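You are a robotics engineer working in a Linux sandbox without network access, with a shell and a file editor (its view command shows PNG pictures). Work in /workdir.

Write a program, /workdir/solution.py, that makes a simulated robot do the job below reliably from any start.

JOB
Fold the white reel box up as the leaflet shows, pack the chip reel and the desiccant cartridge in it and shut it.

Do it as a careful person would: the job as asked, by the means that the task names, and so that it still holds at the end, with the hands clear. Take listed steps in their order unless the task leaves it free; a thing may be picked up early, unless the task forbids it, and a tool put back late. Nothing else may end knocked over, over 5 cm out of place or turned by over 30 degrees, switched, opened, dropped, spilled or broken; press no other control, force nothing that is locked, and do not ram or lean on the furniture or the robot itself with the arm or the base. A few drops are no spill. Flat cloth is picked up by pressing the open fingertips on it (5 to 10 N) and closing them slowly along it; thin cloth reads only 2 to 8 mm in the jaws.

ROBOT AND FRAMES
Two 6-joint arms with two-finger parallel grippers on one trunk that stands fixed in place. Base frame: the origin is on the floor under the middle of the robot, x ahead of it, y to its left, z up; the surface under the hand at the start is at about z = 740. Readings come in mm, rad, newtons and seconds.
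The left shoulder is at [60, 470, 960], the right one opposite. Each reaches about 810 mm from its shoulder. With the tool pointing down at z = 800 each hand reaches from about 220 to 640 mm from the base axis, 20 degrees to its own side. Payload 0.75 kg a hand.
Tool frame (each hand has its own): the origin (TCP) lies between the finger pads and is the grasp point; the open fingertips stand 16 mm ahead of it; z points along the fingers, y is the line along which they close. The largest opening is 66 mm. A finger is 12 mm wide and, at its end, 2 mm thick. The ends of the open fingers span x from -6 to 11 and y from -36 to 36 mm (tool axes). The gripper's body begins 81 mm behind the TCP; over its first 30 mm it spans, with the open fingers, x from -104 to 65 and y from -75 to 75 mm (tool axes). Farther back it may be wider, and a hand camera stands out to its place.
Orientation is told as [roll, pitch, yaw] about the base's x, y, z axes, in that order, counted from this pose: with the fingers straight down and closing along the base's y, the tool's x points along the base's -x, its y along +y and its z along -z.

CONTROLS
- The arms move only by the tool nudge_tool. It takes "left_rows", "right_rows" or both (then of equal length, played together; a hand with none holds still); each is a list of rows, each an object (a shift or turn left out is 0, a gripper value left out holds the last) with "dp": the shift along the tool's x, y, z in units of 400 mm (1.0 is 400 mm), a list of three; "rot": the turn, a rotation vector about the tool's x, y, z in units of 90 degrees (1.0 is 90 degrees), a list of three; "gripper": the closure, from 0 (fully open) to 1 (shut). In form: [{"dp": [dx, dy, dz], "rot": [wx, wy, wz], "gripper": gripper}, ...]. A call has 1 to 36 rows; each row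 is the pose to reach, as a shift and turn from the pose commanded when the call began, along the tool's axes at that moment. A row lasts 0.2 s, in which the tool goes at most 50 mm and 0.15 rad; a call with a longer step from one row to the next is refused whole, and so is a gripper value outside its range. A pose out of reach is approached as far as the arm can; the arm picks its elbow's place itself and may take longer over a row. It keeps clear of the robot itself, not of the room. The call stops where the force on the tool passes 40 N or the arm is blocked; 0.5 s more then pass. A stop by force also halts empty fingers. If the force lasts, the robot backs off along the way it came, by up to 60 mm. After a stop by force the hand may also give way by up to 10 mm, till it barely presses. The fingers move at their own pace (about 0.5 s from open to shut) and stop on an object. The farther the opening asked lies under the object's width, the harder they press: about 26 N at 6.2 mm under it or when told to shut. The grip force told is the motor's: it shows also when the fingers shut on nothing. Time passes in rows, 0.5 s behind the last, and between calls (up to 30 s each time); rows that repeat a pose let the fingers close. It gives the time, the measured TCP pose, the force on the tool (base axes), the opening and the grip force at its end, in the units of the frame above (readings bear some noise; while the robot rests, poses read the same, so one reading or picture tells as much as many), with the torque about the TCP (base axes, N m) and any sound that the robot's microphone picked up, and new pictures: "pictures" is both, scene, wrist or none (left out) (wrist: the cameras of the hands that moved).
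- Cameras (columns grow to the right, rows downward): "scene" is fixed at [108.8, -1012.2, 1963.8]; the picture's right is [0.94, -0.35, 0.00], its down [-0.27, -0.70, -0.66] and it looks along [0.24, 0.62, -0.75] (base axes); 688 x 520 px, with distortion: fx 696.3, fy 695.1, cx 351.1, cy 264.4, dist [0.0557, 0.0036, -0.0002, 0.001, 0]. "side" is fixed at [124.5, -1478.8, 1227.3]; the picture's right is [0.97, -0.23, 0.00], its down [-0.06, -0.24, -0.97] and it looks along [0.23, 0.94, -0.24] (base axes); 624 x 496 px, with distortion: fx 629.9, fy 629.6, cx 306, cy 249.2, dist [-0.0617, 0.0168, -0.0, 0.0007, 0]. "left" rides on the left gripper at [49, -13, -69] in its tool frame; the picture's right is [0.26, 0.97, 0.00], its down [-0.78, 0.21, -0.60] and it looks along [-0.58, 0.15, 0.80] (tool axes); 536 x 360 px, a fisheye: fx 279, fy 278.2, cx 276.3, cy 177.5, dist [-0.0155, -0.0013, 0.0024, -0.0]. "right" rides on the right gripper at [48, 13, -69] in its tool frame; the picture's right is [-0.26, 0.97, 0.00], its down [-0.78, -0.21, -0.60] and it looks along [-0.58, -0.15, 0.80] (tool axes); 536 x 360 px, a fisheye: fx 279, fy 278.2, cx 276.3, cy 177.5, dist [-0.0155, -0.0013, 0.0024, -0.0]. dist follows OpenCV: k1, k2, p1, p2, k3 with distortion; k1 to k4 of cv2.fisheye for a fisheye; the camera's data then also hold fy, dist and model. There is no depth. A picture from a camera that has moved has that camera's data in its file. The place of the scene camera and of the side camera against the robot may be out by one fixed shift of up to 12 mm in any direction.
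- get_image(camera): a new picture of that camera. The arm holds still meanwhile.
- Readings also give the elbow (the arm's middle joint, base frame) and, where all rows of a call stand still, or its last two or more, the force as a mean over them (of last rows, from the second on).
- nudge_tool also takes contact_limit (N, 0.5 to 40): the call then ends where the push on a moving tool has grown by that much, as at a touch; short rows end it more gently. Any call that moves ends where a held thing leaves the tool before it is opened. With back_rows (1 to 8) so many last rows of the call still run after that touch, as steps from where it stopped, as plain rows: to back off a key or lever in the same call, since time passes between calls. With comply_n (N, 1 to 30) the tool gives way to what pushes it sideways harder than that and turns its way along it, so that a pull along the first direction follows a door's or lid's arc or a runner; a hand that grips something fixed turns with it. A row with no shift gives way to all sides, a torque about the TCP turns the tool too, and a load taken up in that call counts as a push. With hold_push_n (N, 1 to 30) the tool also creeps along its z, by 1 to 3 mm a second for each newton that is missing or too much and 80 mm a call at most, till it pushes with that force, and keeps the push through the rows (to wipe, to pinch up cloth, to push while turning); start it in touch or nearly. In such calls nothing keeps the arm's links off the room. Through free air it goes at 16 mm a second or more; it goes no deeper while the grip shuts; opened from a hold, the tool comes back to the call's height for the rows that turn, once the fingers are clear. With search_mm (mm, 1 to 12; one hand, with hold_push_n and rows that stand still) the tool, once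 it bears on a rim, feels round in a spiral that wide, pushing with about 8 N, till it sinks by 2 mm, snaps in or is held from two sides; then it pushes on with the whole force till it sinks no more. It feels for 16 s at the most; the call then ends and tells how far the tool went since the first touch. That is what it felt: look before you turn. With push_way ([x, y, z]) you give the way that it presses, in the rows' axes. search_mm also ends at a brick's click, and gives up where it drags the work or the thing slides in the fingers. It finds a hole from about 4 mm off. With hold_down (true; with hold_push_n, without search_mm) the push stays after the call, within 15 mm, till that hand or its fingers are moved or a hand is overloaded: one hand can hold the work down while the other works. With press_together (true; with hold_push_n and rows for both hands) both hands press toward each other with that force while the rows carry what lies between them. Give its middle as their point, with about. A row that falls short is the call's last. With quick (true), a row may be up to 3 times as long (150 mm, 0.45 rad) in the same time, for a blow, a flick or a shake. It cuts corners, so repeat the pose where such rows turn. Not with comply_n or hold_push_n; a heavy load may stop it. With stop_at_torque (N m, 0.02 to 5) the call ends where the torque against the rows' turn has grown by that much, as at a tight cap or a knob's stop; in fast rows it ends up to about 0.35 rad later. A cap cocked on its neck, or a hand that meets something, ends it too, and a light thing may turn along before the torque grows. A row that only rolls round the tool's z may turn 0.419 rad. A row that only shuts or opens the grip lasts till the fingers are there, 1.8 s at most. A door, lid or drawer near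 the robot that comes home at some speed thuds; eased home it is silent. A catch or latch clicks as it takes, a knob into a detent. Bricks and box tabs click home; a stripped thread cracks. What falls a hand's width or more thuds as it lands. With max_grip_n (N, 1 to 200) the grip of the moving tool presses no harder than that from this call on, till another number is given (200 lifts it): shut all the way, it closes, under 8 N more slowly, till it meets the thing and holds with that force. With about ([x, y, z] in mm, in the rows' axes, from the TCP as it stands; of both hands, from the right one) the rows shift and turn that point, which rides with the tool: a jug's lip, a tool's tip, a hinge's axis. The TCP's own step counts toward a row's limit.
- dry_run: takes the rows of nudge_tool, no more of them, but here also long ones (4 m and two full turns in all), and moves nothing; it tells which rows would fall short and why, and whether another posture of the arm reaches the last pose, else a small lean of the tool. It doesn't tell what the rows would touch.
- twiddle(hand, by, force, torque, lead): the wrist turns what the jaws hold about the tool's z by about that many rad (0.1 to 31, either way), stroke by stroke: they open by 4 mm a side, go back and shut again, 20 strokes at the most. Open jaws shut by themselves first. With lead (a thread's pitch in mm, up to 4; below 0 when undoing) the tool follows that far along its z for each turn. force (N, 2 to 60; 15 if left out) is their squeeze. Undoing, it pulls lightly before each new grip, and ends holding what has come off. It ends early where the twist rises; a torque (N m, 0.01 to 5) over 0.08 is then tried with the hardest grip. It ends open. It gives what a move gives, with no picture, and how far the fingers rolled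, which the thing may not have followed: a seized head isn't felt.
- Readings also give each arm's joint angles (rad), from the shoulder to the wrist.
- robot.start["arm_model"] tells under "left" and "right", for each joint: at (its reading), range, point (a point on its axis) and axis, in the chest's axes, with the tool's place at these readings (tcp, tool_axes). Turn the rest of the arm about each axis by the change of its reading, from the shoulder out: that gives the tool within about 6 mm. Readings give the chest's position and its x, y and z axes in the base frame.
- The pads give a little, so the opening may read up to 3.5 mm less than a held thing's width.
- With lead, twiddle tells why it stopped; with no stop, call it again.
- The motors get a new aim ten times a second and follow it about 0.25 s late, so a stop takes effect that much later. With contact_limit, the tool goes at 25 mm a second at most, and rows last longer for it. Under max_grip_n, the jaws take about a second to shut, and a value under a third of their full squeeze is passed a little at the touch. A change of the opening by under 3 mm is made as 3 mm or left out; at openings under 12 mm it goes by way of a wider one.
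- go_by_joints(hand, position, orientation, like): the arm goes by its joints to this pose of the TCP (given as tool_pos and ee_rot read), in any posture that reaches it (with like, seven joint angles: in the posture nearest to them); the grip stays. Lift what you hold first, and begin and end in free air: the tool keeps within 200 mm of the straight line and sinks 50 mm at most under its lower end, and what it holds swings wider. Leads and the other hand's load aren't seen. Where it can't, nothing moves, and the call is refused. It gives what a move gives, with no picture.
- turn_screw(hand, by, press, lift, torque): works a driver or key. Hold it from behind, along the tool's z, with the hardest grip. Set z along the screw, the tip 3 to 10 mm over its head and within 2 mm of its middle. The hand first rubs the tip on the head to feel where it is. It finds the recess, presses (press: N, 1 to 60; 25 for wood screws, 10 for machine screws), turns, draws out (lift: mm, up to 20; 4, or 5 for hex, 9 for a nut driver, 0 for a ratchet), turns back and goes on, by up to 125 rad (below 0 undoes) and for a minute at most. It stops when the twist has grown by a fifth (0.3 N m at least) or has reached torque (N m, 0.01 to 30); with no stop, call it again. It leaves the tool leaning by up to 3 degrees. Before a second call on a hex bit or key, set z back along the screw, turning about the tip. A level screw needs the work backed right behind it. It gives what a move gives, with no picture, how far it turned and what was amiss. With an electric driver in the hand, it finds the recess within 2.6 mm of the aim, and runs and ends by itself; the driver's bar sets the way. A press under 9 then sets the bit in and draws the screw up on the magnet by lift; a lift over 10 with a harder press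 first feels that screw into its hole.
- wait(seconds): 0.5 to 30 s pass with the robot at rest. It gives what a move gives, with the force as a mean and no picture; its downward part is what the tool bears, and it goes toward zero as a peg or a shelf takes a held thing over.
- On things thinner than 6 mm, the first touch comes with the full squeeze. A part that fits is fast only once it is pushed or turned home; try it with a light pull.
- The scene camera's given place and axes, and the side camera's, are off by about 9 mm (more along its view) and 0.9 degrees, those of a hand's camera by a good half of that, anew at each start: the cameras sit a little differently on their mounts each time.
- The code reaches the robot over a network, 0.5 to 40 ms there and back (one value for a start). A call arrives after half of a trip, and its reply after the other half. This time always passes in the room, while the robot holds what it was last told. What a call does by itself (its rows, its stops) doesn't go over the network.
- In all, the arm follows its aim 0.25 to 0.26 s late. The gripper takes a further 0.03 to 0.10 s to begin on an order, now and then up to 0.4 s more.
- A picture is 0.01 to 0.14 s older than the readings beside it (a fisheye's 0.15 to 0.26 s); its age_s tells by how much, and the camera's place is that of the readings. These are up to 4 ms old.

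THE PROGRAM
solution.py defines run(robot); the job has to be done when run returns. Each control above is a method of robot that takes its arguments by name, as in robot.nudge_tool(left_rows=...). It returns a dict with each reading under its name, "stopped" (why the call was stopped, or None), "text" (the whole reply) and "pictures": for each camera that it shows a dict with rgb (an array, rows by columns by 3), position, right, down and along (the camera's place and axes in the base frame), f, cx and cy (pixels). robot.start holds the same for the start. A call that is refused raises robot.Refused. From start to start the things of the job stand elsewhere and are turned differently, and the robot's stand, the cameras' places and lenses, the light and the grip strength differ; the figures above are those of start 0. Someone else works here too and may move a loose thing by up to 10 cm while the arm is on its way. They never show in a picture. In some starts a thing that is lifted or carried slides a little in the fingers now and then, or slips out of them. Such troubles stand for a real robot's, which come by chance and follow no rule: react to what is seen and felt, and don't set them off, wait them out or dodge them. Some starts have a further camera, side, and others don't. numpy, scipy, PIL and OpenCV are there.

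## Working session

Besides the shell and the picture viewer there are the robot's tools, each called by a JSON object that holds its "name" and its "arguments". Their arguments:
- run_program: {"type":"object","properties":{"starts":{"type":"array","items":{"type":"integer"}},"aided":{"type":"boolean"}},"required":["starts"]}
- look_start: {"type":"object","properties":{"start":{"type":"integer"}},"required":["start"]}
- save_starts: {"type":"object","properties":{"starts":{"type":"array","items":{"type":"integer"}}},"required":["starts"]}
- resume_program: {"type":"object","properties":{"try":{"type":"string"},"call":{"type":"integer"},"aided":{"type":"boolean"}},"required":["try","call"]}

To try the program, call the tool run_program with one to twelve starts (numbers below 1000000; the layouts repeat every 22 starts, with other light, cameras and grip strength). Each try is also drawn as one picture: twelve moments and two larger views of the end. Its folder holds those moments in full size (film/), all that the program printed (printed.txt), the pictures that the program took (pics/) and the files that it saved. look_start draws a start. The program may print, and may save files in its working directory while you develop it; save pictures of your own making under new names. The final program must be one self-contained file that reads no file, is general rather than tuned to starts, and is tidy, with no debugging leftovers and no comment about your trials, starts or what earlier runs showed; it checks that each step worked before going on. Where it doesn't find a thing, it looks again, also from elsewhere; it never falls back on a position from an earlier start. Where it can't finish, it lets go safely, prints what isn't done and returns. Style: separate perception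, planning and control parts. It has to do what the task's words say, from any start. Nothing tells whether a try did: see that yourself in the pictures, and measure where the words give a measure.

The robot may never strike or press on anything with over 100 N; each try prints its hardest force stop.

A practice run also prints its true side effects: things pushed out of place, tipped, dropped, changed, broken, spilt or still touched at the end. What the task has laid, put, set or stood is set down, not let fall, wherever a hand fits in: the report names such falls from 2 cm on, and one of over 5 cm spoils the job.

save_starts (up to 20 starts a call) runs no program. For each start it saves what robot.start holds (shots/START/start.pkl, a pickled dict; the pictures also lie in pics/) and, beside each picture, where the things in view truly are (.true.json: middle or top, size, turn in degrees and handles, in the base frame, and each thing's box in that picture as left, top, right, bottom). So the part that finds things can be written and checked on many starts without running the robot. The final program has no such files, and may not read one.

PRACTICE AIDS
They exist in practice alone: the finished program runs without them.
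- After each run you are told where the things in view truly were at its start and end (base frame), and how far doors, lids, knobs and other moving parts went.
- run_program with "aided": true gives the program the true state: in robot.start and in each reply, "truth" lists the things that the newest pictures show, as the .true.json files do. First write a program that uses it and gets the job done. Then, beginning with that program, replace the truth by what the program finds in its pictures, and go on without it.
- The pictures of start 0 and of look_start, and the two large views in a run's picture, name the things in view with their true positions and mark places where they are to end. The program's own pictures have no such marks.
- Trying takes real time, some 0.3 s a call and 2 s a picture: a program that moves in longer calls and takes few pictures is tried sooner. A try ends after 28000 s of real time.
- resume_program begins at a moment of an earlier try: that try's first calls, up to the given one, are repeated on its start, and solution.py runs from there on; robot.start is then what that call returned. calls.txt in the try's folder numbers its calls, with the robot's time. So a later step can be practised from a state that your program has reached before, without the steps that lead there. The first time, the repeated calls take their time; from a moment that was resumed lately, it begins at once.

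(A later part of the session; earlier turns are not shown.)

```bash
cd /workdir && wc -l src/*.py && cat dev/mk && cat src/g_job.py
```

```text
   335 src/a_geom.py
   450 src/b_vision.py
   112 src/c_find.py
   216 src/e_plan.py
   351 src/e_plan2.py
   395 src/e_plan3.py
   196 src/f_control.py
   603 src/g_job.py
  2658 total
#!/bin/bash
# usage: mk TRIAL [RUN MARK] : builds solution.py from src + shim + trial
cd /workdir; : > /tmp/state.py
if [ -n "$2" ]; then python3 -c "
import pickle,base64
m=pickle.load(open('runs/$2/marks.pkl','rb'))['$3']; print('STATE=%r'%base64.b64encode(pickle.dumps(m)).decode(),file=open('/tmp/state.py','w')); print('call',m['n'])"; fi
cat src/[a-y]_*.py dev/shim.py /tmp/state.py $(for f in $1; do echo dev/$f.py; done) > solution.py; python3 -m py_compile solution.py

# ======================================================================================================
# Control: getting about, and looking
# ======================================================================================================

class Mover:
    """Both hands, and moves that keep clear of all that is known to be on the table."""

    def __init__(self, robot):
        self.estimate = Estimate()
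        self.rig, self.planner = Rig(robot, self.estimate), Planner(self.estimate)

    @property
    def box(self):
        return self.estimate.box()

    @property
    def things(self):
        return self.planner.things

    def angle(self, name):
        return self.box.angles[name]

    def room(self, hand, load=None):
        return self.planner.room(hand, self.box).beside(self.rig.balls(other(hand)), load)

    def go(self, hand, aim, load=None):
        """Take a clear way through the air."""
        room = self.room(hand, load)
        goal, margin = room.kinematics.joints(aim.tcp, aim.R)
        if margin < -.03:
            raise Unreachable(f'the {hand} hand cannot reach')
        self.rig.travel(hand, room.way(self.rig.arms[hand].q, goal, max(aim.gap, self.rig.aim(hand).gap)), aim)

    def withdraw(self, *hands):
        for hand in hands or HANDS:
            if np.linalg.norm(self.rig.aim(hand).tcp - rest_aim(hand).tcp) > 5:
                self.go(hand, rest_aim(hand))

    def lift_off(self, *hands, height=35.):
        for hand in hands:
            self.rig.let_up(hand)
        self.rig.move_both({hand: [self.rig.aim(hand).free().shifted(height * EZ)] for hand in hands})

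    def let_go(self):
        """Bring the hands clear from wherever a step was broken off."""
        low = {hand: self.rig.actual(hand).free().but(gap=min(self.rig.width(hand) + 25, OPEN), hold=2)
               for hand in HANDS if self.rig.actual(hand).point[2] < TABLE + 220}
        while low:
            ways = [(hand, [aim.shifted(length * unit(EZ - back * aim.R[:, 2]), pace=10) for length in (25, 60)])
                    for hand, aim in low.items() for back in (1, 0, 9)]
            hand, way = max(ways, key=lambda way: self.room(way[0]).ease(way[1]))
            self.rig.let_up(hand)
            with suppress(Failure):
                self.rig.move(hand, low.pop(hand), *way)
        for hand in 2 * HANDS:
            with suppress(Failure):
                self.withdraw(hand)


class Observer(Mover):
    """Keeps the estimate of the box and the sites of the things up to date."""

    def views(self, shots):
        return [(self.estimate.camera(shot)[0], shot.tones) for shot in shots]

    def shot_from(self, hand, aim):
        self.go(hand, aim)
        return self.rig.shot(hand)

    def survey(self, shift=0.):
        """Pictures of the whole table."""
        shots = []
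        for hand in HANDS:
            shots += [self.shot_from(hand, aim.shifted(shift * EX)) for aim in survey_aims(hand)]
            self.withdraw(hand)
        return shots + [self.rig.shot('scene')]

    def find_box(self, nearby):
        """Look for the box, first near its last place if it has one; gives the pictures."""
        for shift in (0, 50, -40):
            shots = self.survey(shift)
            if locate_box(self.estimate, shots, self.views(shots), nearby and shift >= 0):
                return shots
        raise Failure('the box was not found')

    def find_things(self, names, shots):
        for name in names:
            for shift in (50, -40, None):
                site, shown = find_thing(self.views(shots), name, self.planner.blocks(PARTS[name]) + panel_blocks(self.box))
                if shown.sum() > .6:
                    self.things[name] = site
                    break
                if shift is None:
                    raise Failure(f'the {name} was not found')
                shots = shots + self.survey(shift)

    def get_bearings(self):
        """Find everything, and learn the arms' errors from close looks at the blank."""
        for hand in HANDS:
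            self.rig.synchronise(hand, 20)
            self.rig.shot(hand)
        self.withdraw()
        shots = self.find_box(nearby=False)
        self.find_things(('leaflet', 'reel'), shots)
        for hand in HANDS:
            for aim in self.planner.close_looks(self.box, hand):
                self.estimate.update(self.shot_from(hand, aim))
            self.withdraw(hand)
        self.find_things(('leaflet', 'reel', 'cartridge'), shots)
        self.planner.edge = find_table_edge(self.views(shots))
        return self.views(shots)

    def glance(self, hand):
        """Update the estimate from where a hand is; tells whether the box was seen."""
        return self.estimate.update(self.rig.shot(hand)) is not None

    def look_at(self, *names):
        """Measure the place of the box and the angles of some panels near what is expected; gives the pictures."""
        shots, seen = [], False
        for hand, aim in self.planner.viewpoints(self.estimate.shapes(self.box)[0], ('base', *names)[-1]):
            with suppress(Unreachable):
                shots.append(self.shot_from(hand, aim))
                seen = self.estimate.update(shots[-1], .6, 50) or seen
            self.withdraw(hand)
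            if seen and all(self.estimate.angle_spread(name) < 2.5 for name in names):
                break
        return shots if seen else self.find_box(nearby=True)

    def inspect(self, *names):
        """Measure the box after it has been handled. A panel that is not where it was expected is sought at all angles."""
        self.estimate.loosen_place(3, .02)
        for name, angle in self.box.angles.items():
            self.estimate.loosen_angle(name, 1.5 if abs(angle) > 4 else .5)
        shots = self.look_at(*names)
        for name in names:
            for guess in (45, 100, 0, None):
                if not self.estimate.in_doubt(name):
                    break
                if guess is None:
                    raise Failure(f'{name} cannot be seen')
                self.estimate.expect_angle(name, guess, 30)
                shots = self.look_at(name)
        return shots

    def seen_in_box(self, name):
        """Where (u, v) a thing lies in the open box, if it does."""
        for _ in range(2):
            site = find_packed(self.views(self.inspect()), name, self.box)
            if site is not None:
                return self.box.local(vec(*site[:2], TABLE))[:2]
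        return None


# ======================================================================================================
# Control: skills
# ======================================================================================================

def front_shapes(*shapes):
    return [{'front': (front, 3), 'top': (top, 3), 'inner': (inner, 3)} for front, top, inner in shapes]


def lid_shapes(*shapes):
    return [{'back': (back, 3), 'lid': (lid, 3)} for back, lid in shapes]


# What to expect of the hinges after some skills: angle and spread.
CURLED = front_shapes((9, 0, 0), (15, 5, 2), (25, 8, 2), (36, 12, 2), (47, 29, 2), (49, 42, 2))
BENT_OVER = front_shapes((49, 42, 2), (50, 50, 25), (51, 53, 62), (42, 55, 50), (52, 42, 76))
TUCKED = {'front': (89.5, 1), 'top': (85, 1.5), 'inner': (94, 1.5), 'front ear+': (89.6, .5), 'front ear-': (89.6, .5), 'side+': (89.7, 1), 'side-': (89.7, 1)}
RAISED = lid_shapes((35, 9), (26, 6), (44, 12), (35, 20), (35, 30), (18, 30), (1, 28), (2, 0))
AJAR = {'back': (90.3, .7), 'lid': (75, 3), 'back ear+': (90, .5), 'back ear-': (90, .5)}
SHUT = {'back': (87.7, 1), 'lid': (94, 1.5), 'flap': (86, 1)}
SPRUNG = [shape | {'flap': (60, 10)} for shape in lid_shapes((50, 50), (42, 44), (38, 30), (38, 18), (35, 9), (60, 53), (72, 56), (84, 66), (86, 77))]


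class Worker(Observer):
    """Each skill brings the box to where it can be done, does it, and tells the estimate what to expect."""

    def prepare(self, step):
        """Slide the box to where a step can be done, and plan it."""
        plan = self.planner.plan(self.box, step)
        for tried in range(4):
            site = self.planner.site_for(self.box, step) if plan.ease < Planner.FAIR - .07 * tried else None
            if site is None:
                break
            self.slide_box(site)
            plan = self.planner.plan(self.box, step)
        return plan

    def approach(self, starts):
        """Bring the hands to their starts; tells whether the box is still where it was when they were planned."""
        def unmoved(planned=self.box.site):
            return np.linalg.norm((self.box.site - planned) * vec(1, 1, 200)) < 8

        for inspected in (False, True):
            for hand, aim in starts.items():
                self.go(hand, aim)
            if (self.glance(hand) or inspected) and unmoved():
                return True
            self.withdraw(*reversed(starts))
            self.inspect()
            if not unmoved():
                break
        return False

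    def begin(self, step, here=False):
        """Bring both hands to their starts and pin the box; gives the plan and the rest of the working hand's path."""
        for _ in range(4):
            plan = self.planner.plan(self.box, step) if here else self.prepare(step)
            if plan.ease < Planner.LEAST:
                raise Unreachable('the hands cannot reach the box')
            helper = other(plan.hand)
            starts = {helper: plan.helper(self.box)[0][0]} if plan.helper else {}
            if self.approach(starts | {plan.hand: plan.way.path(self.box)[0][0].but(gap=OPEN)}):
                break
        else:
            raise Failure('the box does not keep still')
        if plan.way.pins:
            _, touch, (press,) = plan.helper(self.box)
            self.rig.move(helper, *touch)
            self.rig.push(helper, press.force, -EZ)
            self.estimate.loosen_place(2, .012)
            self.glance(plan.hand)
        (start,), *stages = plan.way.path(self.box)
        if start.gap < OPEN:
            self.rig.move(plan.hand, start.but(hold=1))
        return plan, stages

    def end(self, plan):
        if plan.way.pins:
            self.lift_off(other(plan.hand))
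        self.withdraw(plan.hand, other(plan.hand))

    def follow(self, hand, stages):
        for stage in stages:
            self.rig.move(hand, *stage)

    def check_grip(self, hand):
        if self.rig.width(hand) < 1:
            raise Failure('the wall is not between the fingers')

    def slide_box(self, site):
        """Move the box toward a site, as far as one hold allows."""
        box, walls = self.box, tuple(name for name in WALLS if self.angle(name) > 72)
        for share in (1, .7, .45, .25):
            goal = box.site + share * (site - box.site)
            if walls and self.planner.plan(box, carry_step(walls, goal)).ease > .1:
                return self.carry(walls, goal)
            ease, paths = self.planner.drag(box, goal) if not walls or share < .5 else (-1, None)
            if ease > -.1:
                return self.drag(paths, goal)
        raise Unreachable('the box cannot be moved to where it is needed')

    def carry(self, walls, site):
        plan, (grip, *stages) = self.begin(carry_step(walls, site), here=True)
        self.rig.move(plan.hand, *grip)
        self.check_grip(plan.hand)
        self.estimate.expect_place(*site, 5, .04)
        self.estimate.loosen_angle(plan.way['name'], 2.5)
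        self.follow(plan.hand, stages)
        self.end(plan)
        self.inspect()

    def drag(self, paths, site):
        """Clamp the blank lightly between the fingertips of both hands, and slide it over the table."""
        strokes = {hand: np.linalg.norm(path[-1].point - path[0].point) + 1 for hand, path in paths.items()}

        def clamping(hand, i, depth=6, force=2.5):
            aim, inward = paths[hand][i], unit(paths[other(hand)][i].point - paths[hand][i].point)
            return aim.shifted(depth * inward, force=aim.force + force * inward, pace=6 * strokes[hand] / max(strokes.values()))

        if not self.approach({hand: path[0].free().shifted(35 * EZ) for hand, path in paths.items()}):
            return
        self.rig.move_both({hand: [path[0].free().shifted(6 * EZ), path[0].but(force=-4 * EZ, hold=1), clamping(hand, 0).but(pace=2, hold=1)]
                            for hand, path in paths.items()})
        self.estimate.expect_place(*site, 10, .04)
        for i in range(1, len(paths['left'])):
            self.rig.move_both({hand: [clamping(hand, i)] for hand in HANDS}, hold_push_n=3)
        self.rig.move_both({hand: [clamping(hand, -1, -2).but(force=NO_FORCE, pace=4)] for hand in HANDS})
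        self.lift_off(*HANDS)
        self.withdraw()
        self.inspect()

    def meet_edge(self, hand, edge):
        """Slide a fingertip along the table until it bears on an edge; gives how far that is from the plan."""
        way, table = unit(edge.force), self.rig.actual(hand).point[2]
        last, extra = self.rig.actual(hand).point, 0.
        for _ in range(6):
            self.rig.push(hand, edge.force + extra * way - (3 - extra / 2) * EZ, way)
            point = self.rig.actual(hand).point
            beyond, moved, last = (point - edge.point) @ way, (point - last) @ way, point
            if beyond > 6 or point[2] > table + 2.2:
                raise Failure('the fingertip went over the edge')
            if moved < .8:
                if beyond > -2 or extra > 3:
                    break
                extra += 2
        return way * beyond + EZ * (point - edge.point)[2]

    def roll(self, name):
        plan, (approach, (edge,), *strokes) = self.begin(roll_step(name))
        self.rig.move(plan.hand, *approach)
        shift = self.meet_edge(plan.hand, edge)
        self.estimate.expect_angle(name, 8, 5)
        self.follow(plan.hand, ([aim.shifted(shift) for aim in stroke] for stroke in strokes))
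        self.end(plan)

    def tilt(self, name):
        plan, (grip, up, down) = self.begin(tilt_step(name))
        self.estimate.loosen_angle(plan.way['name'], 3.5)
        self.estimate.expect_angle(name, 9, 5)
        for stage in (grip, up):
            self.rig.move(plan.hand, *stage)
            self.check_grip(plan.hand)
        self.rig.move(plan.hand, *down)
        self.end(plan)

    def fold(self, name, final, dwell=0):
        plan, (approach, *strokes, leave) = self.begin(fold_step(name, final))
        hand, crease = plan.hand, Crease.of(self.box, name, plan.way['along'])
        self.estimate.expect_angle(name, max(final - 58, self.angle(name)), 10)
        for ear in (ear for ear in HINGES if PANELS[ear][0] == name and final > 110):
            self.estimate.expect_angle(ear, self.angle(ear) - 15, 10)
        self.rig.move(hand, *approach, *strokes[0])
        with suppress(Stopped):
            for stroke in strokes[1:] + 3 * (final > 110) * [[strokes[-1][-1].but(hold=1)]]:
                if crease.angle(self.rig.actual(hand).point, 2) < final - 2:
                    self.rig.insist(hand, .75)
                    self.rig.move(hand, *stroke)
            if dwell:
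                self.rig.wait(dwell)
        self.rig.let_up(hand)
        self.rig.move(hand, *leave)
        self.end(plan)

    def turn_ear(self, name, final):
        plan, (*strokes, leave) = self.begin(ear_step(name, final))
        self.estimate.expect_angle(name, 84, 10)
        self.estimate.loosen_angle(PANELS[name][0], 3)
        self.follow(plan.hand, strokes)
        self.rig.wait(8)
        self.rig.move(plan.hand, *leave)
        self.end(plan)

    def curl(self):
        plan, stages = self.begin(front_step(curl_path, -2))
        self.estimate.outcomes = CURLED
        self.follow(plan.hand, stages)
        self.end(plan)

    def tuck(self):
        again = self.angle('inner') > 35
        plan, (over, down, press, regrip, leave) = self.begin(front_step(partial(tuck_path, again=again), 3))
        self.estimate.outcomes = BENT_OVER[2:] if again else CURLED[-2:]
        self.rig.move(plan.hand, *over)
        self.estimate.outcomes = TUCKED, *BENT_OVER
        self.rig.move(plan.hand, *down)
        self.estimate.loosen_place(5, .05)
        for stage in (press, regrip, press, regrip, press):
            if self.rig.clicks < 2:
                self.rig.move(plan.hand, *stage)
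        self.rig.move(plan.hand, *leave)
        self.end(plan)

    def seat_tabs(self):
        plan, stages = self.begin(seat_step())
        self.estimate.outcomes = TUCKED, *BENT_OVER[2:]
        self.follow(plan.hand, stages)
        self.end(plan)

    def raise_lid(self):
        plan, (*stages, leave) = self.begin(raise_step(flat=self.angle('back') + self.angle('lid') < 8))
        self.estimate.loosen_angle('flap', 5)
        self.estimate.outcomes = RAISED
        self.follow(plan.hand, stages)
        self.rig.wait(10)
        self.rig.move(plan.hand, *leave)
        self.end(plan)

    def nudge_reel(self, heading, off, goal):
        plan, stages = self.begin(nudge_step(heading, off, goal))
        self.follow(plan.hand, stages)
        self.end(plan)

    def holds(self, hand, name):
        return abs(self.rig.width(hand) - {'reel': REEL_WIDTH, 'cartridge': 2 * CARTRIDGE[1]}[name]) < 6

    def take(self, name):
        """Pick a thing up from the table; gives the hand that holds it, and the path that would put it back."""
        for _ in range(6):
            if name not in self.things:
                self.find_things([name], self.survey())
            plan = self.planner.take(self.box, name)
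            if plan.ease < Planner.LEAST:
                raise Unreachable(f'the {name} is out of reach')
            views = self.views([self.shot_from(plan.hand, plan.way.path(self.things[name])[0][0])])
            site, shown = fit_site(views, SHAPES[name], self.things[name], vec(6, 6, .1))
            if shown[0] > .3:
                (above,), grip, lift = plan.way.path(site)
                self.follow(plan.hand, (grip, lift))
                if self.holds(plan.hand, name):
                    del self.things[name]
                    self.things.update({'holder': site} if name == 'reel' else {})
                    return plan.hand, [[*lift[::-1], grip[1]], [grip[0].but(hold=3), above]]
            self.let_go()
            del self.things[name]
        raise Failure(f'the {name} could not be picked up')

    def transfer(self, name, path_for):
        """Take a thing and lay it down along the path for the hand that has it."""
        hand, back = self.take(name)
        try:
            (above,), *stages = path_for(hand)
            self.go(hand, above, name)
        except Unreachable:
            self.follow(hand, back)
            raise
        if not self.holds(hand, name):
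            raise Failure(f'the {name} slipped out of the fingers')
        self.follow(hand, stages)
        self.withdraw()

    def lay_in(self, name):
        def path_for(hand):
            plan = self.planner.plan(self.box, lay_step(name, hand))
            if plan.ease < Planner.LEAST:
                raise Unreachable(f'the {hand} hand cannot reach into the box')
            return plan.way.path(self.box)

        if name not in self.things:
            self.find_things([name], self.survey())
        self.prepare(lay_step(name, self.planner.take(self.box, name).hand))
        self.transfer(name, path_for)

    def tuck_flap(self, plan, downs):
        """With the lid held ajar, get the flap behind the front wall; tells whether the lid has then sunk under the hand on it."""
        front, rear = plan.hand, other(plan.hand)
        self.estimate.loosen_place(2, .015)
        self.estimate.outcomes = AJAR,
        self.glance(front)
        self.estimate.outcomes = SHUT, *SPRUNG
        *_, sweep, rub, release, _, _ = plan.way.path(self.box)
        self.rig.move(front, *sweep)
        for down in downs:
            self.rig.move_both({front: rub, rear: [down]})
            if self.rig.lag(rear)[2] > -5.5:
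                break
        self.rig.move(front, *release)
        return self.rig.lag(rear)[2] > -6.5

    def close_lid(self):
        plan, (block, clear, *_) = self.begin(shut_step())
        front, rear = plan.hand, other(plan.hand)
        behind, over, downs, off = plan.helper(self.box)
        self.rig.move(front, *block)
        self.estimate.outcomes = SPRUNG
        self.rig.move(rear, *over)
        self.rig.move(front, *clear)
        if self.rig.lag(rear)[2] < -8 or not self.tuck_flap(plan, downs):
            self.rig.move(rear, over[-1].free(), over[-2].free(), *behind)
            raise Failure('the lid does not go down')
        *_, press, leave = plan.way.path(self.box)
        self.rig.move(front, *press)
        self.rig.move(rear, *off)
        self.rig.wait(15)
        self.rig.move(front, *leave)
        self.estimate.outcomes = SHUT, SPRUNG[-2]
        self.end(plan)
        self.estimate.outcomes = SHUT, *SPRUNG


# ======================================================================================================
# The job
# ======================================================================================================

class Job(Worker):
    """The steps in the leaflet's order; each is measured, and repeated if it has not worked."""

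    def attempt(self, what, skill):
        """Try a skill; if it is broken off, bring the hands clear."""
        try:
            skill()
        except Failure as trouble:
            print(f'{what}: {trouble}')
            self.let_go()
            self.estimate.loosen_place(8, .05)

    def achieve(self, what, done, skill, panels, tries=5):
        for _ in range(tries):
            if not done():
                self.attempt(what, skill)
                self.inspect(*panels)
        if not done():
            raise Failure(f'{what} did not work')

    def stand_up(self, name, least, final, dwell):
        """Bend a panel a little so that a fingertip fits under it, then fold it over so far that it springs back upright."""
        finals = [final]

        def skill():
            if self.angle(name) < 5:
                return self.tilt(name) if max(map(self.angle, WALLS)) > 72 else self.roll(name)
            if self.angle(name) > least - 25:
                finals.append(min(finals[-1] + max(least - self.angle(name), 1), 165))
            self.fold(name, finals[-1], dwell)

        self.achieve(f'folding {name}', lambda: self.angle(name) >= least, skill, [name], 7)

    def clear_space(self, views):
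        """Put the cartridge aside if it lies where the blank needs to turn."""
        site = self.planner.parking(self.box, lambda points: bare_mat(views, points))
        if site is not None:
            self.attempt('putting the cartridge aside', lambda: self.transfer('cartridge', partial(self.planner.set_down, self.box, site)))
            self.find_things(['cartridge'], self.survey())

    def fold_sides(self):
        for name in self.planner.order_of_sides(self.box):
            self.stand_up(name, 88, 151, 18)

    def fold_ears(self, names=EARS, least=83.5):
        for name in names:
            finals = iter((147, 151, 153, 155, 155))
            self.achieve(f'folding {name}', lambda: self.angle(name) >= least, lambda: self.turn_ear(name, next(finals)), [name])

    def fold_front(self):
        """Roll the front in over the ears, and press it till both tabs have clicked into their slots."""
        panels = ['front', 'top', 'inner']

        def stands():
            return self.angle('front') > 84 and self.angle('top') + self.angle('inner') > 165

        def skill():
            if self.angle('front') < 5:
                return self.tilt('front')
            if self.angle('front') < 35:
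                return self.curl()
            if not stands():
                self.rig.clicks = 0
                for side in WALLS[:2]:
                    if self.angle(side) < 88:
                        self.fold(side, 97)
            self.tuck()
            self.inspect(*panels)
            if stands():
                self.seat_tabs()

        self.achieve('rolling the front wall in', lambda: stands() and self.rig.clicks >= 2, skill, panels, 8)

    def fold_lid(self):
        for name, least, final, dwell in (('wing+', 85.5, 149, 12), ('wing-', 85.5, 149, 12), ('flap', 52, 124, 0)):
            self.stand_up(name, least, final, dwell)

    def fold_back(self):
        """An ear that has sprung out would keep the back wall down."""
        def skill():
            for ear in EARS[:2]:
                self.estimate.loosen_angle(ear, 7)
                self.inspect(ear)
            self.fold_ears(EARS[:2], 82.5)
            self.raise_lid()

        self.achieve('raising the back wall', lambda: self.angle('back') > 20, skill, ['back', 'lid'], 4)

    def pack(self, name):
        """Lay a thing in the box; gives where (u, v) it lies."""
        for _ in range(3):
            self.attempt(f'packing the {name}', lambda: self.lay_in(name))
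            place = self.seen_in_box(name)
            if place is not None:
                return place
        raise Failure(f'the {name} does not lie in the box')

    def pack_reel(self):
        """Lay the reel in, and centre it between the places where the wings will come down."""
        place, goal = self.pack('reel'), vec(.37 * (max(self.angle('wing-'), 90) - max(self.angle('wing+'), 90)), 4)
        for _ in range(4):
            if place is not None and abs(place - goal).max() > 5.5:
                heading = max((45, 135, 225, 315), key=lambda heading: (place - goal) @ polar(1, heading))
                self.attempt('centring the reel', lambda: self.nudge_reel(heading, place @ polar(1, heading), goal @ polar(1, heading)))
                place = self.seen_in_box('reel')

    def shut(self):
        self.achieve('shutting the lid', lambda: self.angle('back') + self.angle('lid') > 178.5, self.close_lid, ['lid'])

    def steps(self):
        return {'find the things': lambda: self.clear_space(self.get_bearings()), 'fold the sides up': self.fold_sides,
                'fold the ears in': self.fold_ears, 'roll the front wall in': self.fold_front, 'fold the wings and the flap': self.fold_lid,
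                'raise the back wall': self.fold_back, 'pack the reel': self.pack_reel, 'pack the cartridge': lambda: self.pack('cartridge'),
                'shut the box': self.shut}


def run(robot):
    job = Job(robot)
    for done, step in enumerate(job.steps().values()):
        try:
            step()
        except (Failure, robot.Refused) as trouble:
            print(f'Stopped, since {trouble}. Not done: {", ".join(list(job.steps())[done:])}.')
            with suppress(Failure, robot.Refused):
                job.let_go()
            return
    print('The box is folded, packed and shut.')
```

```bash
cd /workdir && cat src/f_control.py && cat src/e_plan.py
```

```text
# ======================================================================================================
# Control: soft joints with friction, driven through nudge_tool
# ======================================================================================================

def sag_and_slack(q):
    """How far gravity and friction keep each joint from its command."""
    upper, fore = np.sin(q[1] + ELBOW_OFFSET), np.sin(q[1] + q[2])
    return (vec(0, .0035 + .017 * upper + .006 * fore, .001 + .007 * fore, 0, .001, 0),
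            vec(.0022, .0075 + .0105 * max(upper, 0), .0068, .001, .0038, .0005))


class Stopped(Failure):
    """The robot ended a move early."""


class Arm:
    """What one arm was last told, and which way the friction in each of its joints stands."""

    def __init__(self, hand):
        self.hand, self.gap, self.rub, self.bias = hand, OPEN, np.zeros(6), np.zeros(6)
        self.aim = self.q = self.command = None
        self.adrift = False

    def lead(self, q, force=np.zeros(3), tip=np.zeros(3)):
        """The joint command that brings the arm to q and lets it push there."""
        posture, (sag, slack) = Posture(self.hand, q), sag_and_slack(q)
        self.rub, self.q = np.clip(self.rub + (q - self.q) / .002, -1, 1), q
        push = posture.jacobian(posture.p + posture.R @ tip) @ force / STIFFNESS
        return np.clip(q - sag + slack * self.rub + push + self.bias, LOWEST - .08, HIGHEST)


class Rig:
    """Moves the hands to poses in the frame of the estimate, and takes pictures."""

    def __init__(self, robot, estimate):
        self.robot, self.estimate, self.reading = robot, estimate, robot.start
        self.arms, self.mounts, self.clicks = {hand: Arm(hand) for hand in HANDS}, {}, 0
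        for hand in HANDS:
            self._resume(hand)

    def read_pose(self, hand):
        return vec(*self.reading[hand + '_tool_pos']), Rotation.from_euler('xyz', self.reading[hand + '_ee_rot']).as_matrix() @ HAND_DOWN

    def joints(self, hand):
        return inverse(hand, *self.read_pose(hand))[0]

    def width(self, hand):
        return self.reading[hand + '_gripper_width']

    def aim(self, hand):
        return self.arms[hand].aim

    def actual(self, hand):
        """The last aim, moved to where the hand has got to."""
        aim, (p, R) = self.aim(hand), self.estimate.kinematics(hand).pose(self.joints(hand))
        return aim.but(point=p + R @ aim.tip, R=R)

    def _resume(self, hand):
        """Take the present pose as the commanded one, as the robot does after a stop."""
        arm = self.arms[hand]
        arm.q = arm.command = self.joints(hand)
        arm.bias, arm.adrift = np.zeros(6), True
        arm.aim = Aim(*self.estimate.kinematics(hand).pose(arm.q), np.zeros(3), arm.gap).by(arm.aim.tip if arm.aim else fingertip())

    def synchronise(self, hand, rise=0.):
        """Command a pose outright, so that later rows count from a known one."""
        arm, (p, R) = self.arms[hand], self.read_pose(hand)
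        arm.q = self.joints(hand)
        arm.command = arm.lead(inverse(hand, p + rise * EZ, R)[0])
        self._command(hand)
        arm.aim = Aim(*self.estimate.kinematics(hand).pose(arm.q), np.zeros(3), arm.gap).by(arm.aim.tip)

    def _command(self, hand):
        goal = Posture(hand, self.arms[hand].command)
        angles = Rotation.from_matrix(goal.R @ HAND_DOWN).as_euler('xyz')
        self.reading = self.robot.go_by_joints(hand=hand, position=goal.p.tolist(), orientation=angles.tolist(),
                                               like=list(self.reading[hand + '_joint angles']))
        self.arms[hand].adrift = False

    def move(self, hand, *aims, **options):
        self.move_both({hand: aims}, **options)

    def move_both(self, paths, **options):
        commands = {}
        for hand, aims in paths.items():
            arm, kinematics, rows = self.arms[hand], self.estimate.kinematics(hand), rows_between(self.aim(hand), aims)
            joints, margins = kinematics.joints(*stacked(rows)[:2])
            if margins.min() < -.06 or abs(np.diff([arm.q, *joints], axis=0)).max() > 1.2:
                raise Unreachable(f'the {hand} hand cannot reach')
            commands[hand] = list(zip(joints, rows))
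        for hand, aims in paths.items():
            arm = self.arms[hand]
            commands[hand] = [(arm.lead(q, row.force, row.tip), row.gap) for q, row in commands[hand]]
            arm.aim, arm.adrift = aims[-1].but(), arm.adrift or 'hold_push_n' in options
        self._play(commands, options)

    def push(self, hand, force, way):
        """Push from where the hand has got to, with the joints ready to move along a way."""
        arm, aim = self.arms[hand], self.actual(hand)
        arm.q, arm.aim = self.estimate.kinematics(hand).joints(aim.tcp - 3 * way, aim.R)[0], aim
        self.move(hand, aim.but(force=force))

    def insist(self, hand, gain=1.):
        """Add what each joint lags behind to the commands that follow, until the hand lets up."""
        arm = self.arms[hand]
        arm.bias = arm.bias + gain * np.clip(arm.q - self.joints(hand), -.035, .035)

    def let_up(self, hand):
        self.arms[hand].bias = np.zeros(6)

    def wait(self, seconds):
        self.reading = self.robot.wait(seconds=seconds)

    def lag(self, hand):
        return self.aim(hand).point - self.actual(hand).point

    def travel(self, hand, postures, goal):
        """Follow joint angles through free air to an aim."""
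        arm = self.arms[hand]
        self.let_up(hand)
        commands = [(arm.lead(q), goal.gap) for q in postures + postures[-1:] * goal.hold]
        arm.aim = goal.free()
        if commands:
            self._play({hand: commands}, {})
        if arm.adrift or np.linalg.norm(self.lag(hand)) > 8:
            with suppress(self.robot.Refused):
                self._command(hand)

    def _play(self, commands, options):
        steps = {hand: [] for hand in commands}
        last = {hand: self.arms[hand].command for hand in commands}
        for i in range(max(len(rows) for rows in commands.values())):
            wanted = {hand: rows[min(i, len(rows) - 1)] for hand, rows in commands.items()}
            ends = [(Posture(hand, last[hand]), Posture(hand, q)) for hand, (q, _) in wanted.items()]
            parts = 1 + int(max(max(np.linalg.norm(a.p - b.p) / 46, np.linalg.norm(rotvec(a.R.T @ b.R)) / .14) for a, b in ends))
            for hand, (q, gap) in wanted.items():
                steps[hand] += [(between, gap) for between in np.linspace(last[hand], q, parts + 1)[1:]]
                last[hand] = q
        for first in range(0, len(steps[hand]), 36):
            rows = {hand + '_rows': self._rows(self.arms[hand], part[first:first + 36]) for hand, part in steps.items()}
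            self.reading = self.robot.nudge_tool(**rows, **options)
            self.clicks += self.reading['text'].count('click')
            stop, short = self.reading['stopped'], 'out of reach' in self.reading['text']
            if stop and 'held thing' in stop:
                row = re.search(r'row (\d+)', stop)
                return self._play_on(steps, first + (int(row[1]) if row else 36), options)
            if stop or short:
                for hand in HANDS:
                    self._resume(hand)
                raise Stopped(stop or 'a pose was out of reach')

    def _play_on(self, steps, done, options):
        """The robot also stops where card merely slides out from between the fingers: play the remaining rows."""
        rest = {hand: rows[min(done, len(rows)) - 1:] for hand, rows in steps.items()}
        for hand in sorted(HANDS, key=steps.__contains__):
            if hand in steps:
                self.arms[hand].command, self.arms[hand].gap = steps[hand][max(len(steps[hand]) - len(rest[hand]) - 1, 0)]
            try:
                self._command(hand)
            except self.robot.Refused:
                self.arms[hand].command, self.arms[hand].adrift = self.joints(hand), True
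        self._play(rest, options)

    @staticmethod
    def _rows(arm, steps):
        origin, rows = Posture(arm.hand, arm.command), []
        for q, gap in steps:
            posture = Posture(arm.hand, q)
            rows.append({'dp': ((posture.p - origin.p) @ origin.R / 400).tolist(),
                         'rot': (rotvec(origin.R.T @ posture.R) / (np.pi / 2)).tolist()})
            if abs(gap - arm.gap) >= 3 or gap != arm.gap and gap in (0, OPEN):
                rows[-1]['gripper'], arm.gap = float(np.clip(1 - gap / OPEN, 0, 1)), gap
            arm.command = q
        return rows

    def balls(self, hand):
        return arm_balls(self.estimate.kinematics(hand), self.joints(hand), self.aim(hand).gap)

    def shot(self, source):
        """A new picture, once the arms have come to rest."""
        self.wait(.5)
        camera = Camera(self.robot.get_image(camera=source)['pictures'][source])
        if source not in HANDS:
            shot = Shot(source, camera)
            for hand in HANDS:
                shot.tones.hide(self.estimate.camera(shot)[0], *self.balls(hand))
            return shot
        p, R = self.read_pose(source)
        mount, share = self.mounts.get(source, (None, 0))
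        if share < .93 and self.width(source) > OPEN - 1:
            fitted = fit_mount(camera.moved(R.T, -R.T @ p), self.width(source))
            mount, share = self.mounts[source] = fitted if fitted[1] >= share else (mount, share)
        camera.p, camera.R = mount.p, mount.R
        return Shot(source, camera, self.joints(source))


# ======================================================================================================
# Planning: paths of a hand and the room around it
# ======================================================================================================

@dataclass(frozen=True)
class Aim:
    """Where a point of the hand (tip, in tool axes) is to be, how the hand stands, and how hard it pushes."""
    point: np.ndarray
    R: np.ndarray
    tip: np.ndarray = field(default_factory=fingertip)
    gap: float = OPEN
    force: np.ndarray = field(default_factory=lambda: np.zeros(3))
    pace: float = 30.
    hold: int = 0

    @property
    def tcp(self):
        return self.point - self.R @ self.tip

    def but(self, **changes):
        return replace(self, **{'hold': 0, **changes})

    def shifted(self, shift, **changes):
        return self.but(point=self.point + shift, **changes)

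    def by(self, tip):
        """The same pose, told by another point of the hand."""
        return self.but(point=self.tcp + self.R @ tip, tip=tip)

    def free(self):
        return self.but(force=np.zeros(3), pace=30.)


def rows_between(start, aims, turn_pace=.11):
    """One aim for each row on the way through the given aims."""
    rows = []
    for end in aims:
        spin = rotvec(start.R.T @ end.R)
        count = int(np.ceil(max(1, np.linalg.norm(end.point - start.point) / end.pace, np.linalg.norm(spin) / turn_pace,
                                np.linalg.norm(end.force - start.force) / 4) - 1e-6))
        for share in np.arange(1, count + 1) / count:
            mix = {key: getattr(start, key) * (1 - share) + getattr(end, key) * share for key in ('point', 'tip', 'force')}
            rows.append(Aim(R=start.R @ rot(spin * share), gap=end.gap, **mix))
        rows += rows[-1:] * end.hold
        start = end
    return rows


def attitude(heading, lean, roll=0.):
    """Fingers leaning from straight down toward a heading; at no roll the jaws close level, the camera underneath."""
    return turn(EZ, heading) @ turn(EY, -lean) @ HAND_DOWN @ turn(EZ, roll)


@dataclass
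class Block:
    centre: np.ndarray
    R: np.ndarray
    half: np.ndarray

    def distance(self, points):
        beyond = abs((points - self.centre) @ self.R) - self.half
        return np.linalg.norm(np.maximum(beyond, 0), axis=-1) + np.minimum(beyond.max(-1), 0)

    def points(self):
        return self.centre + (np.array(list(product((-1, -.5, 0, .5, 1), (-1, -.5, 0, .5, 1), (0,)))) * self.half) @ self.R.T


def panel_blocks(box):
    blocks = []
    for name in NAMES:
        low, high = np.min(PANELS[name][3], 0), np.max(PANELS[name][3], 0)
        blocks.append(Block(box.at(*(low + high) / 2, CARD / 2, name), box.frames[name][0], vec(*(high - low) / 2, CARD / 2)))
    return blocks


def raised_blocks(box, but=()):
    """The panels that stand up from the table, leaving out some and all that they carry."""
    return [block for name, block in zip(NAMES, panel_blocks(box))
            if block.centre[2] > TABLE + 6 and not set(_lineage(name)) & set(but)]


def tipped_blocks(box, pinned, degrees):
    """The panels that rise when the box is tipped about the crease of a pinned one, all along their way."""
    axis, centre = box.hinges[pinned]
    rising = [block for block, stays in zip(panel_blocks(box), CARRIES[:, HINGES.index(pinned)]) if not stays]
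    return [Block(centre + R @ (block.centre - centre), R @ block.R, block.half)
            for R in (turn(axis, -angle) for angle in np.linspace(8, degrees, 4)) for block in rising]


def swung_blocks(box, hinges, shapes):
    """A panel and all that it carries, with the hinges down to its own at some sets of angles."""
    return [block for angles in shapes for name, block in zip(NAMES, panel_blocks(box.folded(dict(zip(hinges, angles)))))
            if hinges[-1] in _lineage(name)]


PLATFORM = Block(vec(-135, 0, 808), np.eye(3), vec(300, 900, 27))
KEEP_OUT = Block(PLATFORM.centre, PLATFORM.R, PLATFORM.half + 16)
MAST = Block(vec(-60, 0, 1200), np.eye(3), vec(60, 60, 400))

# Balls that cover a hand, in tool axes: x, y, z, radius. Those of the fingers count y from the pad.
FINGER_BALLS = np.array([(3.5, 2, 11, 5), (3, 5, 1, 8), (2, 9, -12, 12), (0, 13, -30, 17), (-3, 17, -52, 24), (-3, 18, -74, 26)], float)
BODY_BALLS = np.array([(0, -56, -96, 26), (0, 56, -96, 26), (0, -22, -102, 28), (0, 22, -102, 28), (49, 0, -76, 25),
                       (-80, 0, -112, 37), (-48, 0, -126, 28), (0, 0, -135, 40), (0, 0, -170, 36), (0, 0, -200, 36)], float)
FINGERS = 2 * len(FINGER_BALLS)
LOAD_BALLS = {None: np.zeros((0, 4)), 'cartridge': np.array([(TIP_X + x, 0, 10, 24) for x in (-14, 14)]),
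              'reel': np.array([(TIP_X + x, 0, TIP_Z + REEL_RADIUS - BITE + z, 30) for x, z in (polar(64, a) for a in range(0, 360, 40))])}


def arm_balls(kinematics, q, gap, load=None):
    """Centres and radii of balls that cover an arm, fingers first, for each set of joints."""
    posture = Posture(kinematics.hand, q + kinematics.offsets)
    balls = np.vstack([FINGER_BALLS, FINGER_BALLS * vec(1, -1, 1, 1), BODY_BALLS, LOAD_BALLS[load]])
    spread = np.outer(np.sign(balls[:, 1]) * (np.arange(len(balls)) < FINGERS), EY)
    hand = (balls[:, :3] + spread * np.asarray(gap)[..., None, None] / 2) @ np.swapaxes(posture.R, -1, -2)
    links = np.concatenate([np.linspace(posture.wrist, posture.elbow, 8, axis=-2)[..., 1:, :],
                            np.linspace(posture.elbow, posture.shoulder, 6, axis=-2)[..., 1:-1, :]], -2)
    centres = np.concatenate([hand + posture.p[..., None, :], links], -2) @ kinematics.tilt.T + kinematics.shift
    return centres, np.r_[balls[:, 3], np.full(links.shape[-2], 38.)]


def stacked(aims):
    return np.array([aim.tcp for aim in aims]), np.array([aim.R for aim in aims]), np.array([aim.gap for aim in aims])


class Room:
    """What one arm has to keep clear of: blocks, the work, and balls that cover the other arm."""

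    def __init__(self, kinematics, blocks, work):
        self.hand, self.kinematics, self.other_arm, self.load = kinematics.hand, kinematics, None, None
        self.blocks, self.work = [KEEP_OUT, MAST, *blocks], work

    def beside(self, other_arm, load=None):
        room = copy.copy(self)
        room.other_arm, room.load = other_arm, load
        return room

    def swept(self, p, R, gap):
        """Balls that cover the arm at all of these poses."""
        centres, radii = arm_balls(self.kinematics, self.kinematics.joints(p, R)[0], gap)
        return centres.reshape(-1, 3), np.tile(radii, len(p))

    def clearance(self, q, gap, touching=False):
        """The least distance to anything; touching fingers may meet the table and come close to the work."""
        centres, radii = arm_balls(self.kinematics, q, gap, self.load)
        fingers = touching * (np.arange(len(radii)) < FINGERS)
        near = np.min([centres[..., 2] - TABLE - CARD + 99 * fingers] + [block.distance(centres) + 10 * fingers for block in self.work]
                      + [block.distance(centres) for block in self.blocks], 0)
        if self.other_arm:
            others, other_radii = self.other_arm
            squares = (centres ** 2).sum(-1)[..., None] + (others ** 2).sum(-1) - 2 * centres @ others.T
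            near = np.minimum(near, (np.sqrt(abs(squares)) - other_radii).min(-1))
        return (near - radii).min(-1)

    def ease_of(self, p, R, gap):
        """How comfortably the arm follows paths (along the last axis): over 0 where it can, 1 with room to spare."""
        q, margin = self.kinematics.joints(p, R)
        ease = np.minimum((margin - .04) / .25, (q[..., 4] - .4) / .35).min(-1)
        ease = np.where(abs(np.diff(q, axis=-2)).max((-1, -2), initial=0) > 1.5, -1, ease)
        fair = ease > -.3
        clearance = self.clearance(q[fair], np.broadcast_to(gap, margin.shape)[fair], touching=True)
        ease[fair] = np.minimum(ease[fair], (clearance.min(-1) - 4) / 28)
        return np.minimum(ease, 1)

    def ease(self, aims):
        return self.ease_of(*(part[None] for part in stacked(aims)))[0]

    def _passes(self, postures, gap, spare):
        """Whether the way keeps its distance; near its ends it need keep no more than they do."""
        steps = np.linalg.norm(np.diff(Posture(self.hand, postures).p, axis=0), axis=1)
        gone, clearance = np.r_[0, np.cumsum(steps)], self.clearance(postures, gap)
        by_ends = np.minimum(clearance[0] + .25 * gone, clearance[-1] + .25 * (gone[-1] - gone)) - 3
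        return (clearance >= np.minimum(spare, by_ends)).all()

    def _steps(self, corners):
        postures = [corners[0]]
        for a, b in zip(corners, corners[1:]):
            fine = Posture(self.hand, np.linspace(a, b, 7))
            length = max(np.linalg.norm(np.diff(fine.p, axis=0), axis=1).max() / 38,
                         np.linalg.norm(rotvec(np.swapaxes(fine.R[1:], 1, 2) @ fine.R[:-1]), axis=1).max() / .125)
            postures += list(np.linspace(a, b, int(np.ceil(6 * length)) + 1)[1:])
        return np.array(postures)

    def _raised(self, q, height):
        """A posture with the hand higher, drawn in as far as the arm needs."""
        p, R = self.kinematics.pose(q)
        inward = unit((SHOULDER[self.hand] - p) * vec(1, 1, 0))
        for share in (0, .3, .6, 1):
            raised, margin = self.kinematics.joints(p + height * (EZ + share * inward), R)
            if margin > 0 and abs(raised - q).max() < 1.5:
                return raised
        return q

    def _corners(self, start, goal):
        yield [start, goal]
        for height in (40, 80, 130, 190, 260):
            yield [start, self._raised((start + goal) / 2, height), goal]
            yield [start, self._raised(start, height), self._raised(goal, height), goal]
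        rng = np.random.default_rng(0)
        for _ in range(150):
            a, b = self._raised(start, rng.uniform(30, 220)), self._raised(goal, rng.uniform(30, 220))
            middle = (a + b) / 2 + rng.normal(size=6) * vec(.35, .35, .3, .3, .3, .7)
            if joint_margin(middle) > 0:
                yield [start, a, middle, b, goal]

    def way(self, start, goal, gap, spare=25.):
        """Joint angles, row by row, on a clear way between two postures. At a pinch, card cannot be where the arm is."""
        pinched, (centres, radii) = copy.copy(self), arm_balls(self.kinematics, start, gap)
        pinched.work = [block for block in self.work if (block.distance(centres) > radii).all()]
        for room, distance in ((self, spare), (self, spare / 2), (pinched, spare / 2)):
            for corners in islice(self._corners(start, goal), 6 * (room is pinched), None):
                postures = self._steps(corners)
                if room._passes(postures, gap, distance):
                    return list(postures[1:])
        raise Unreachable(f'no clear way for the {self.hand} hand')
```

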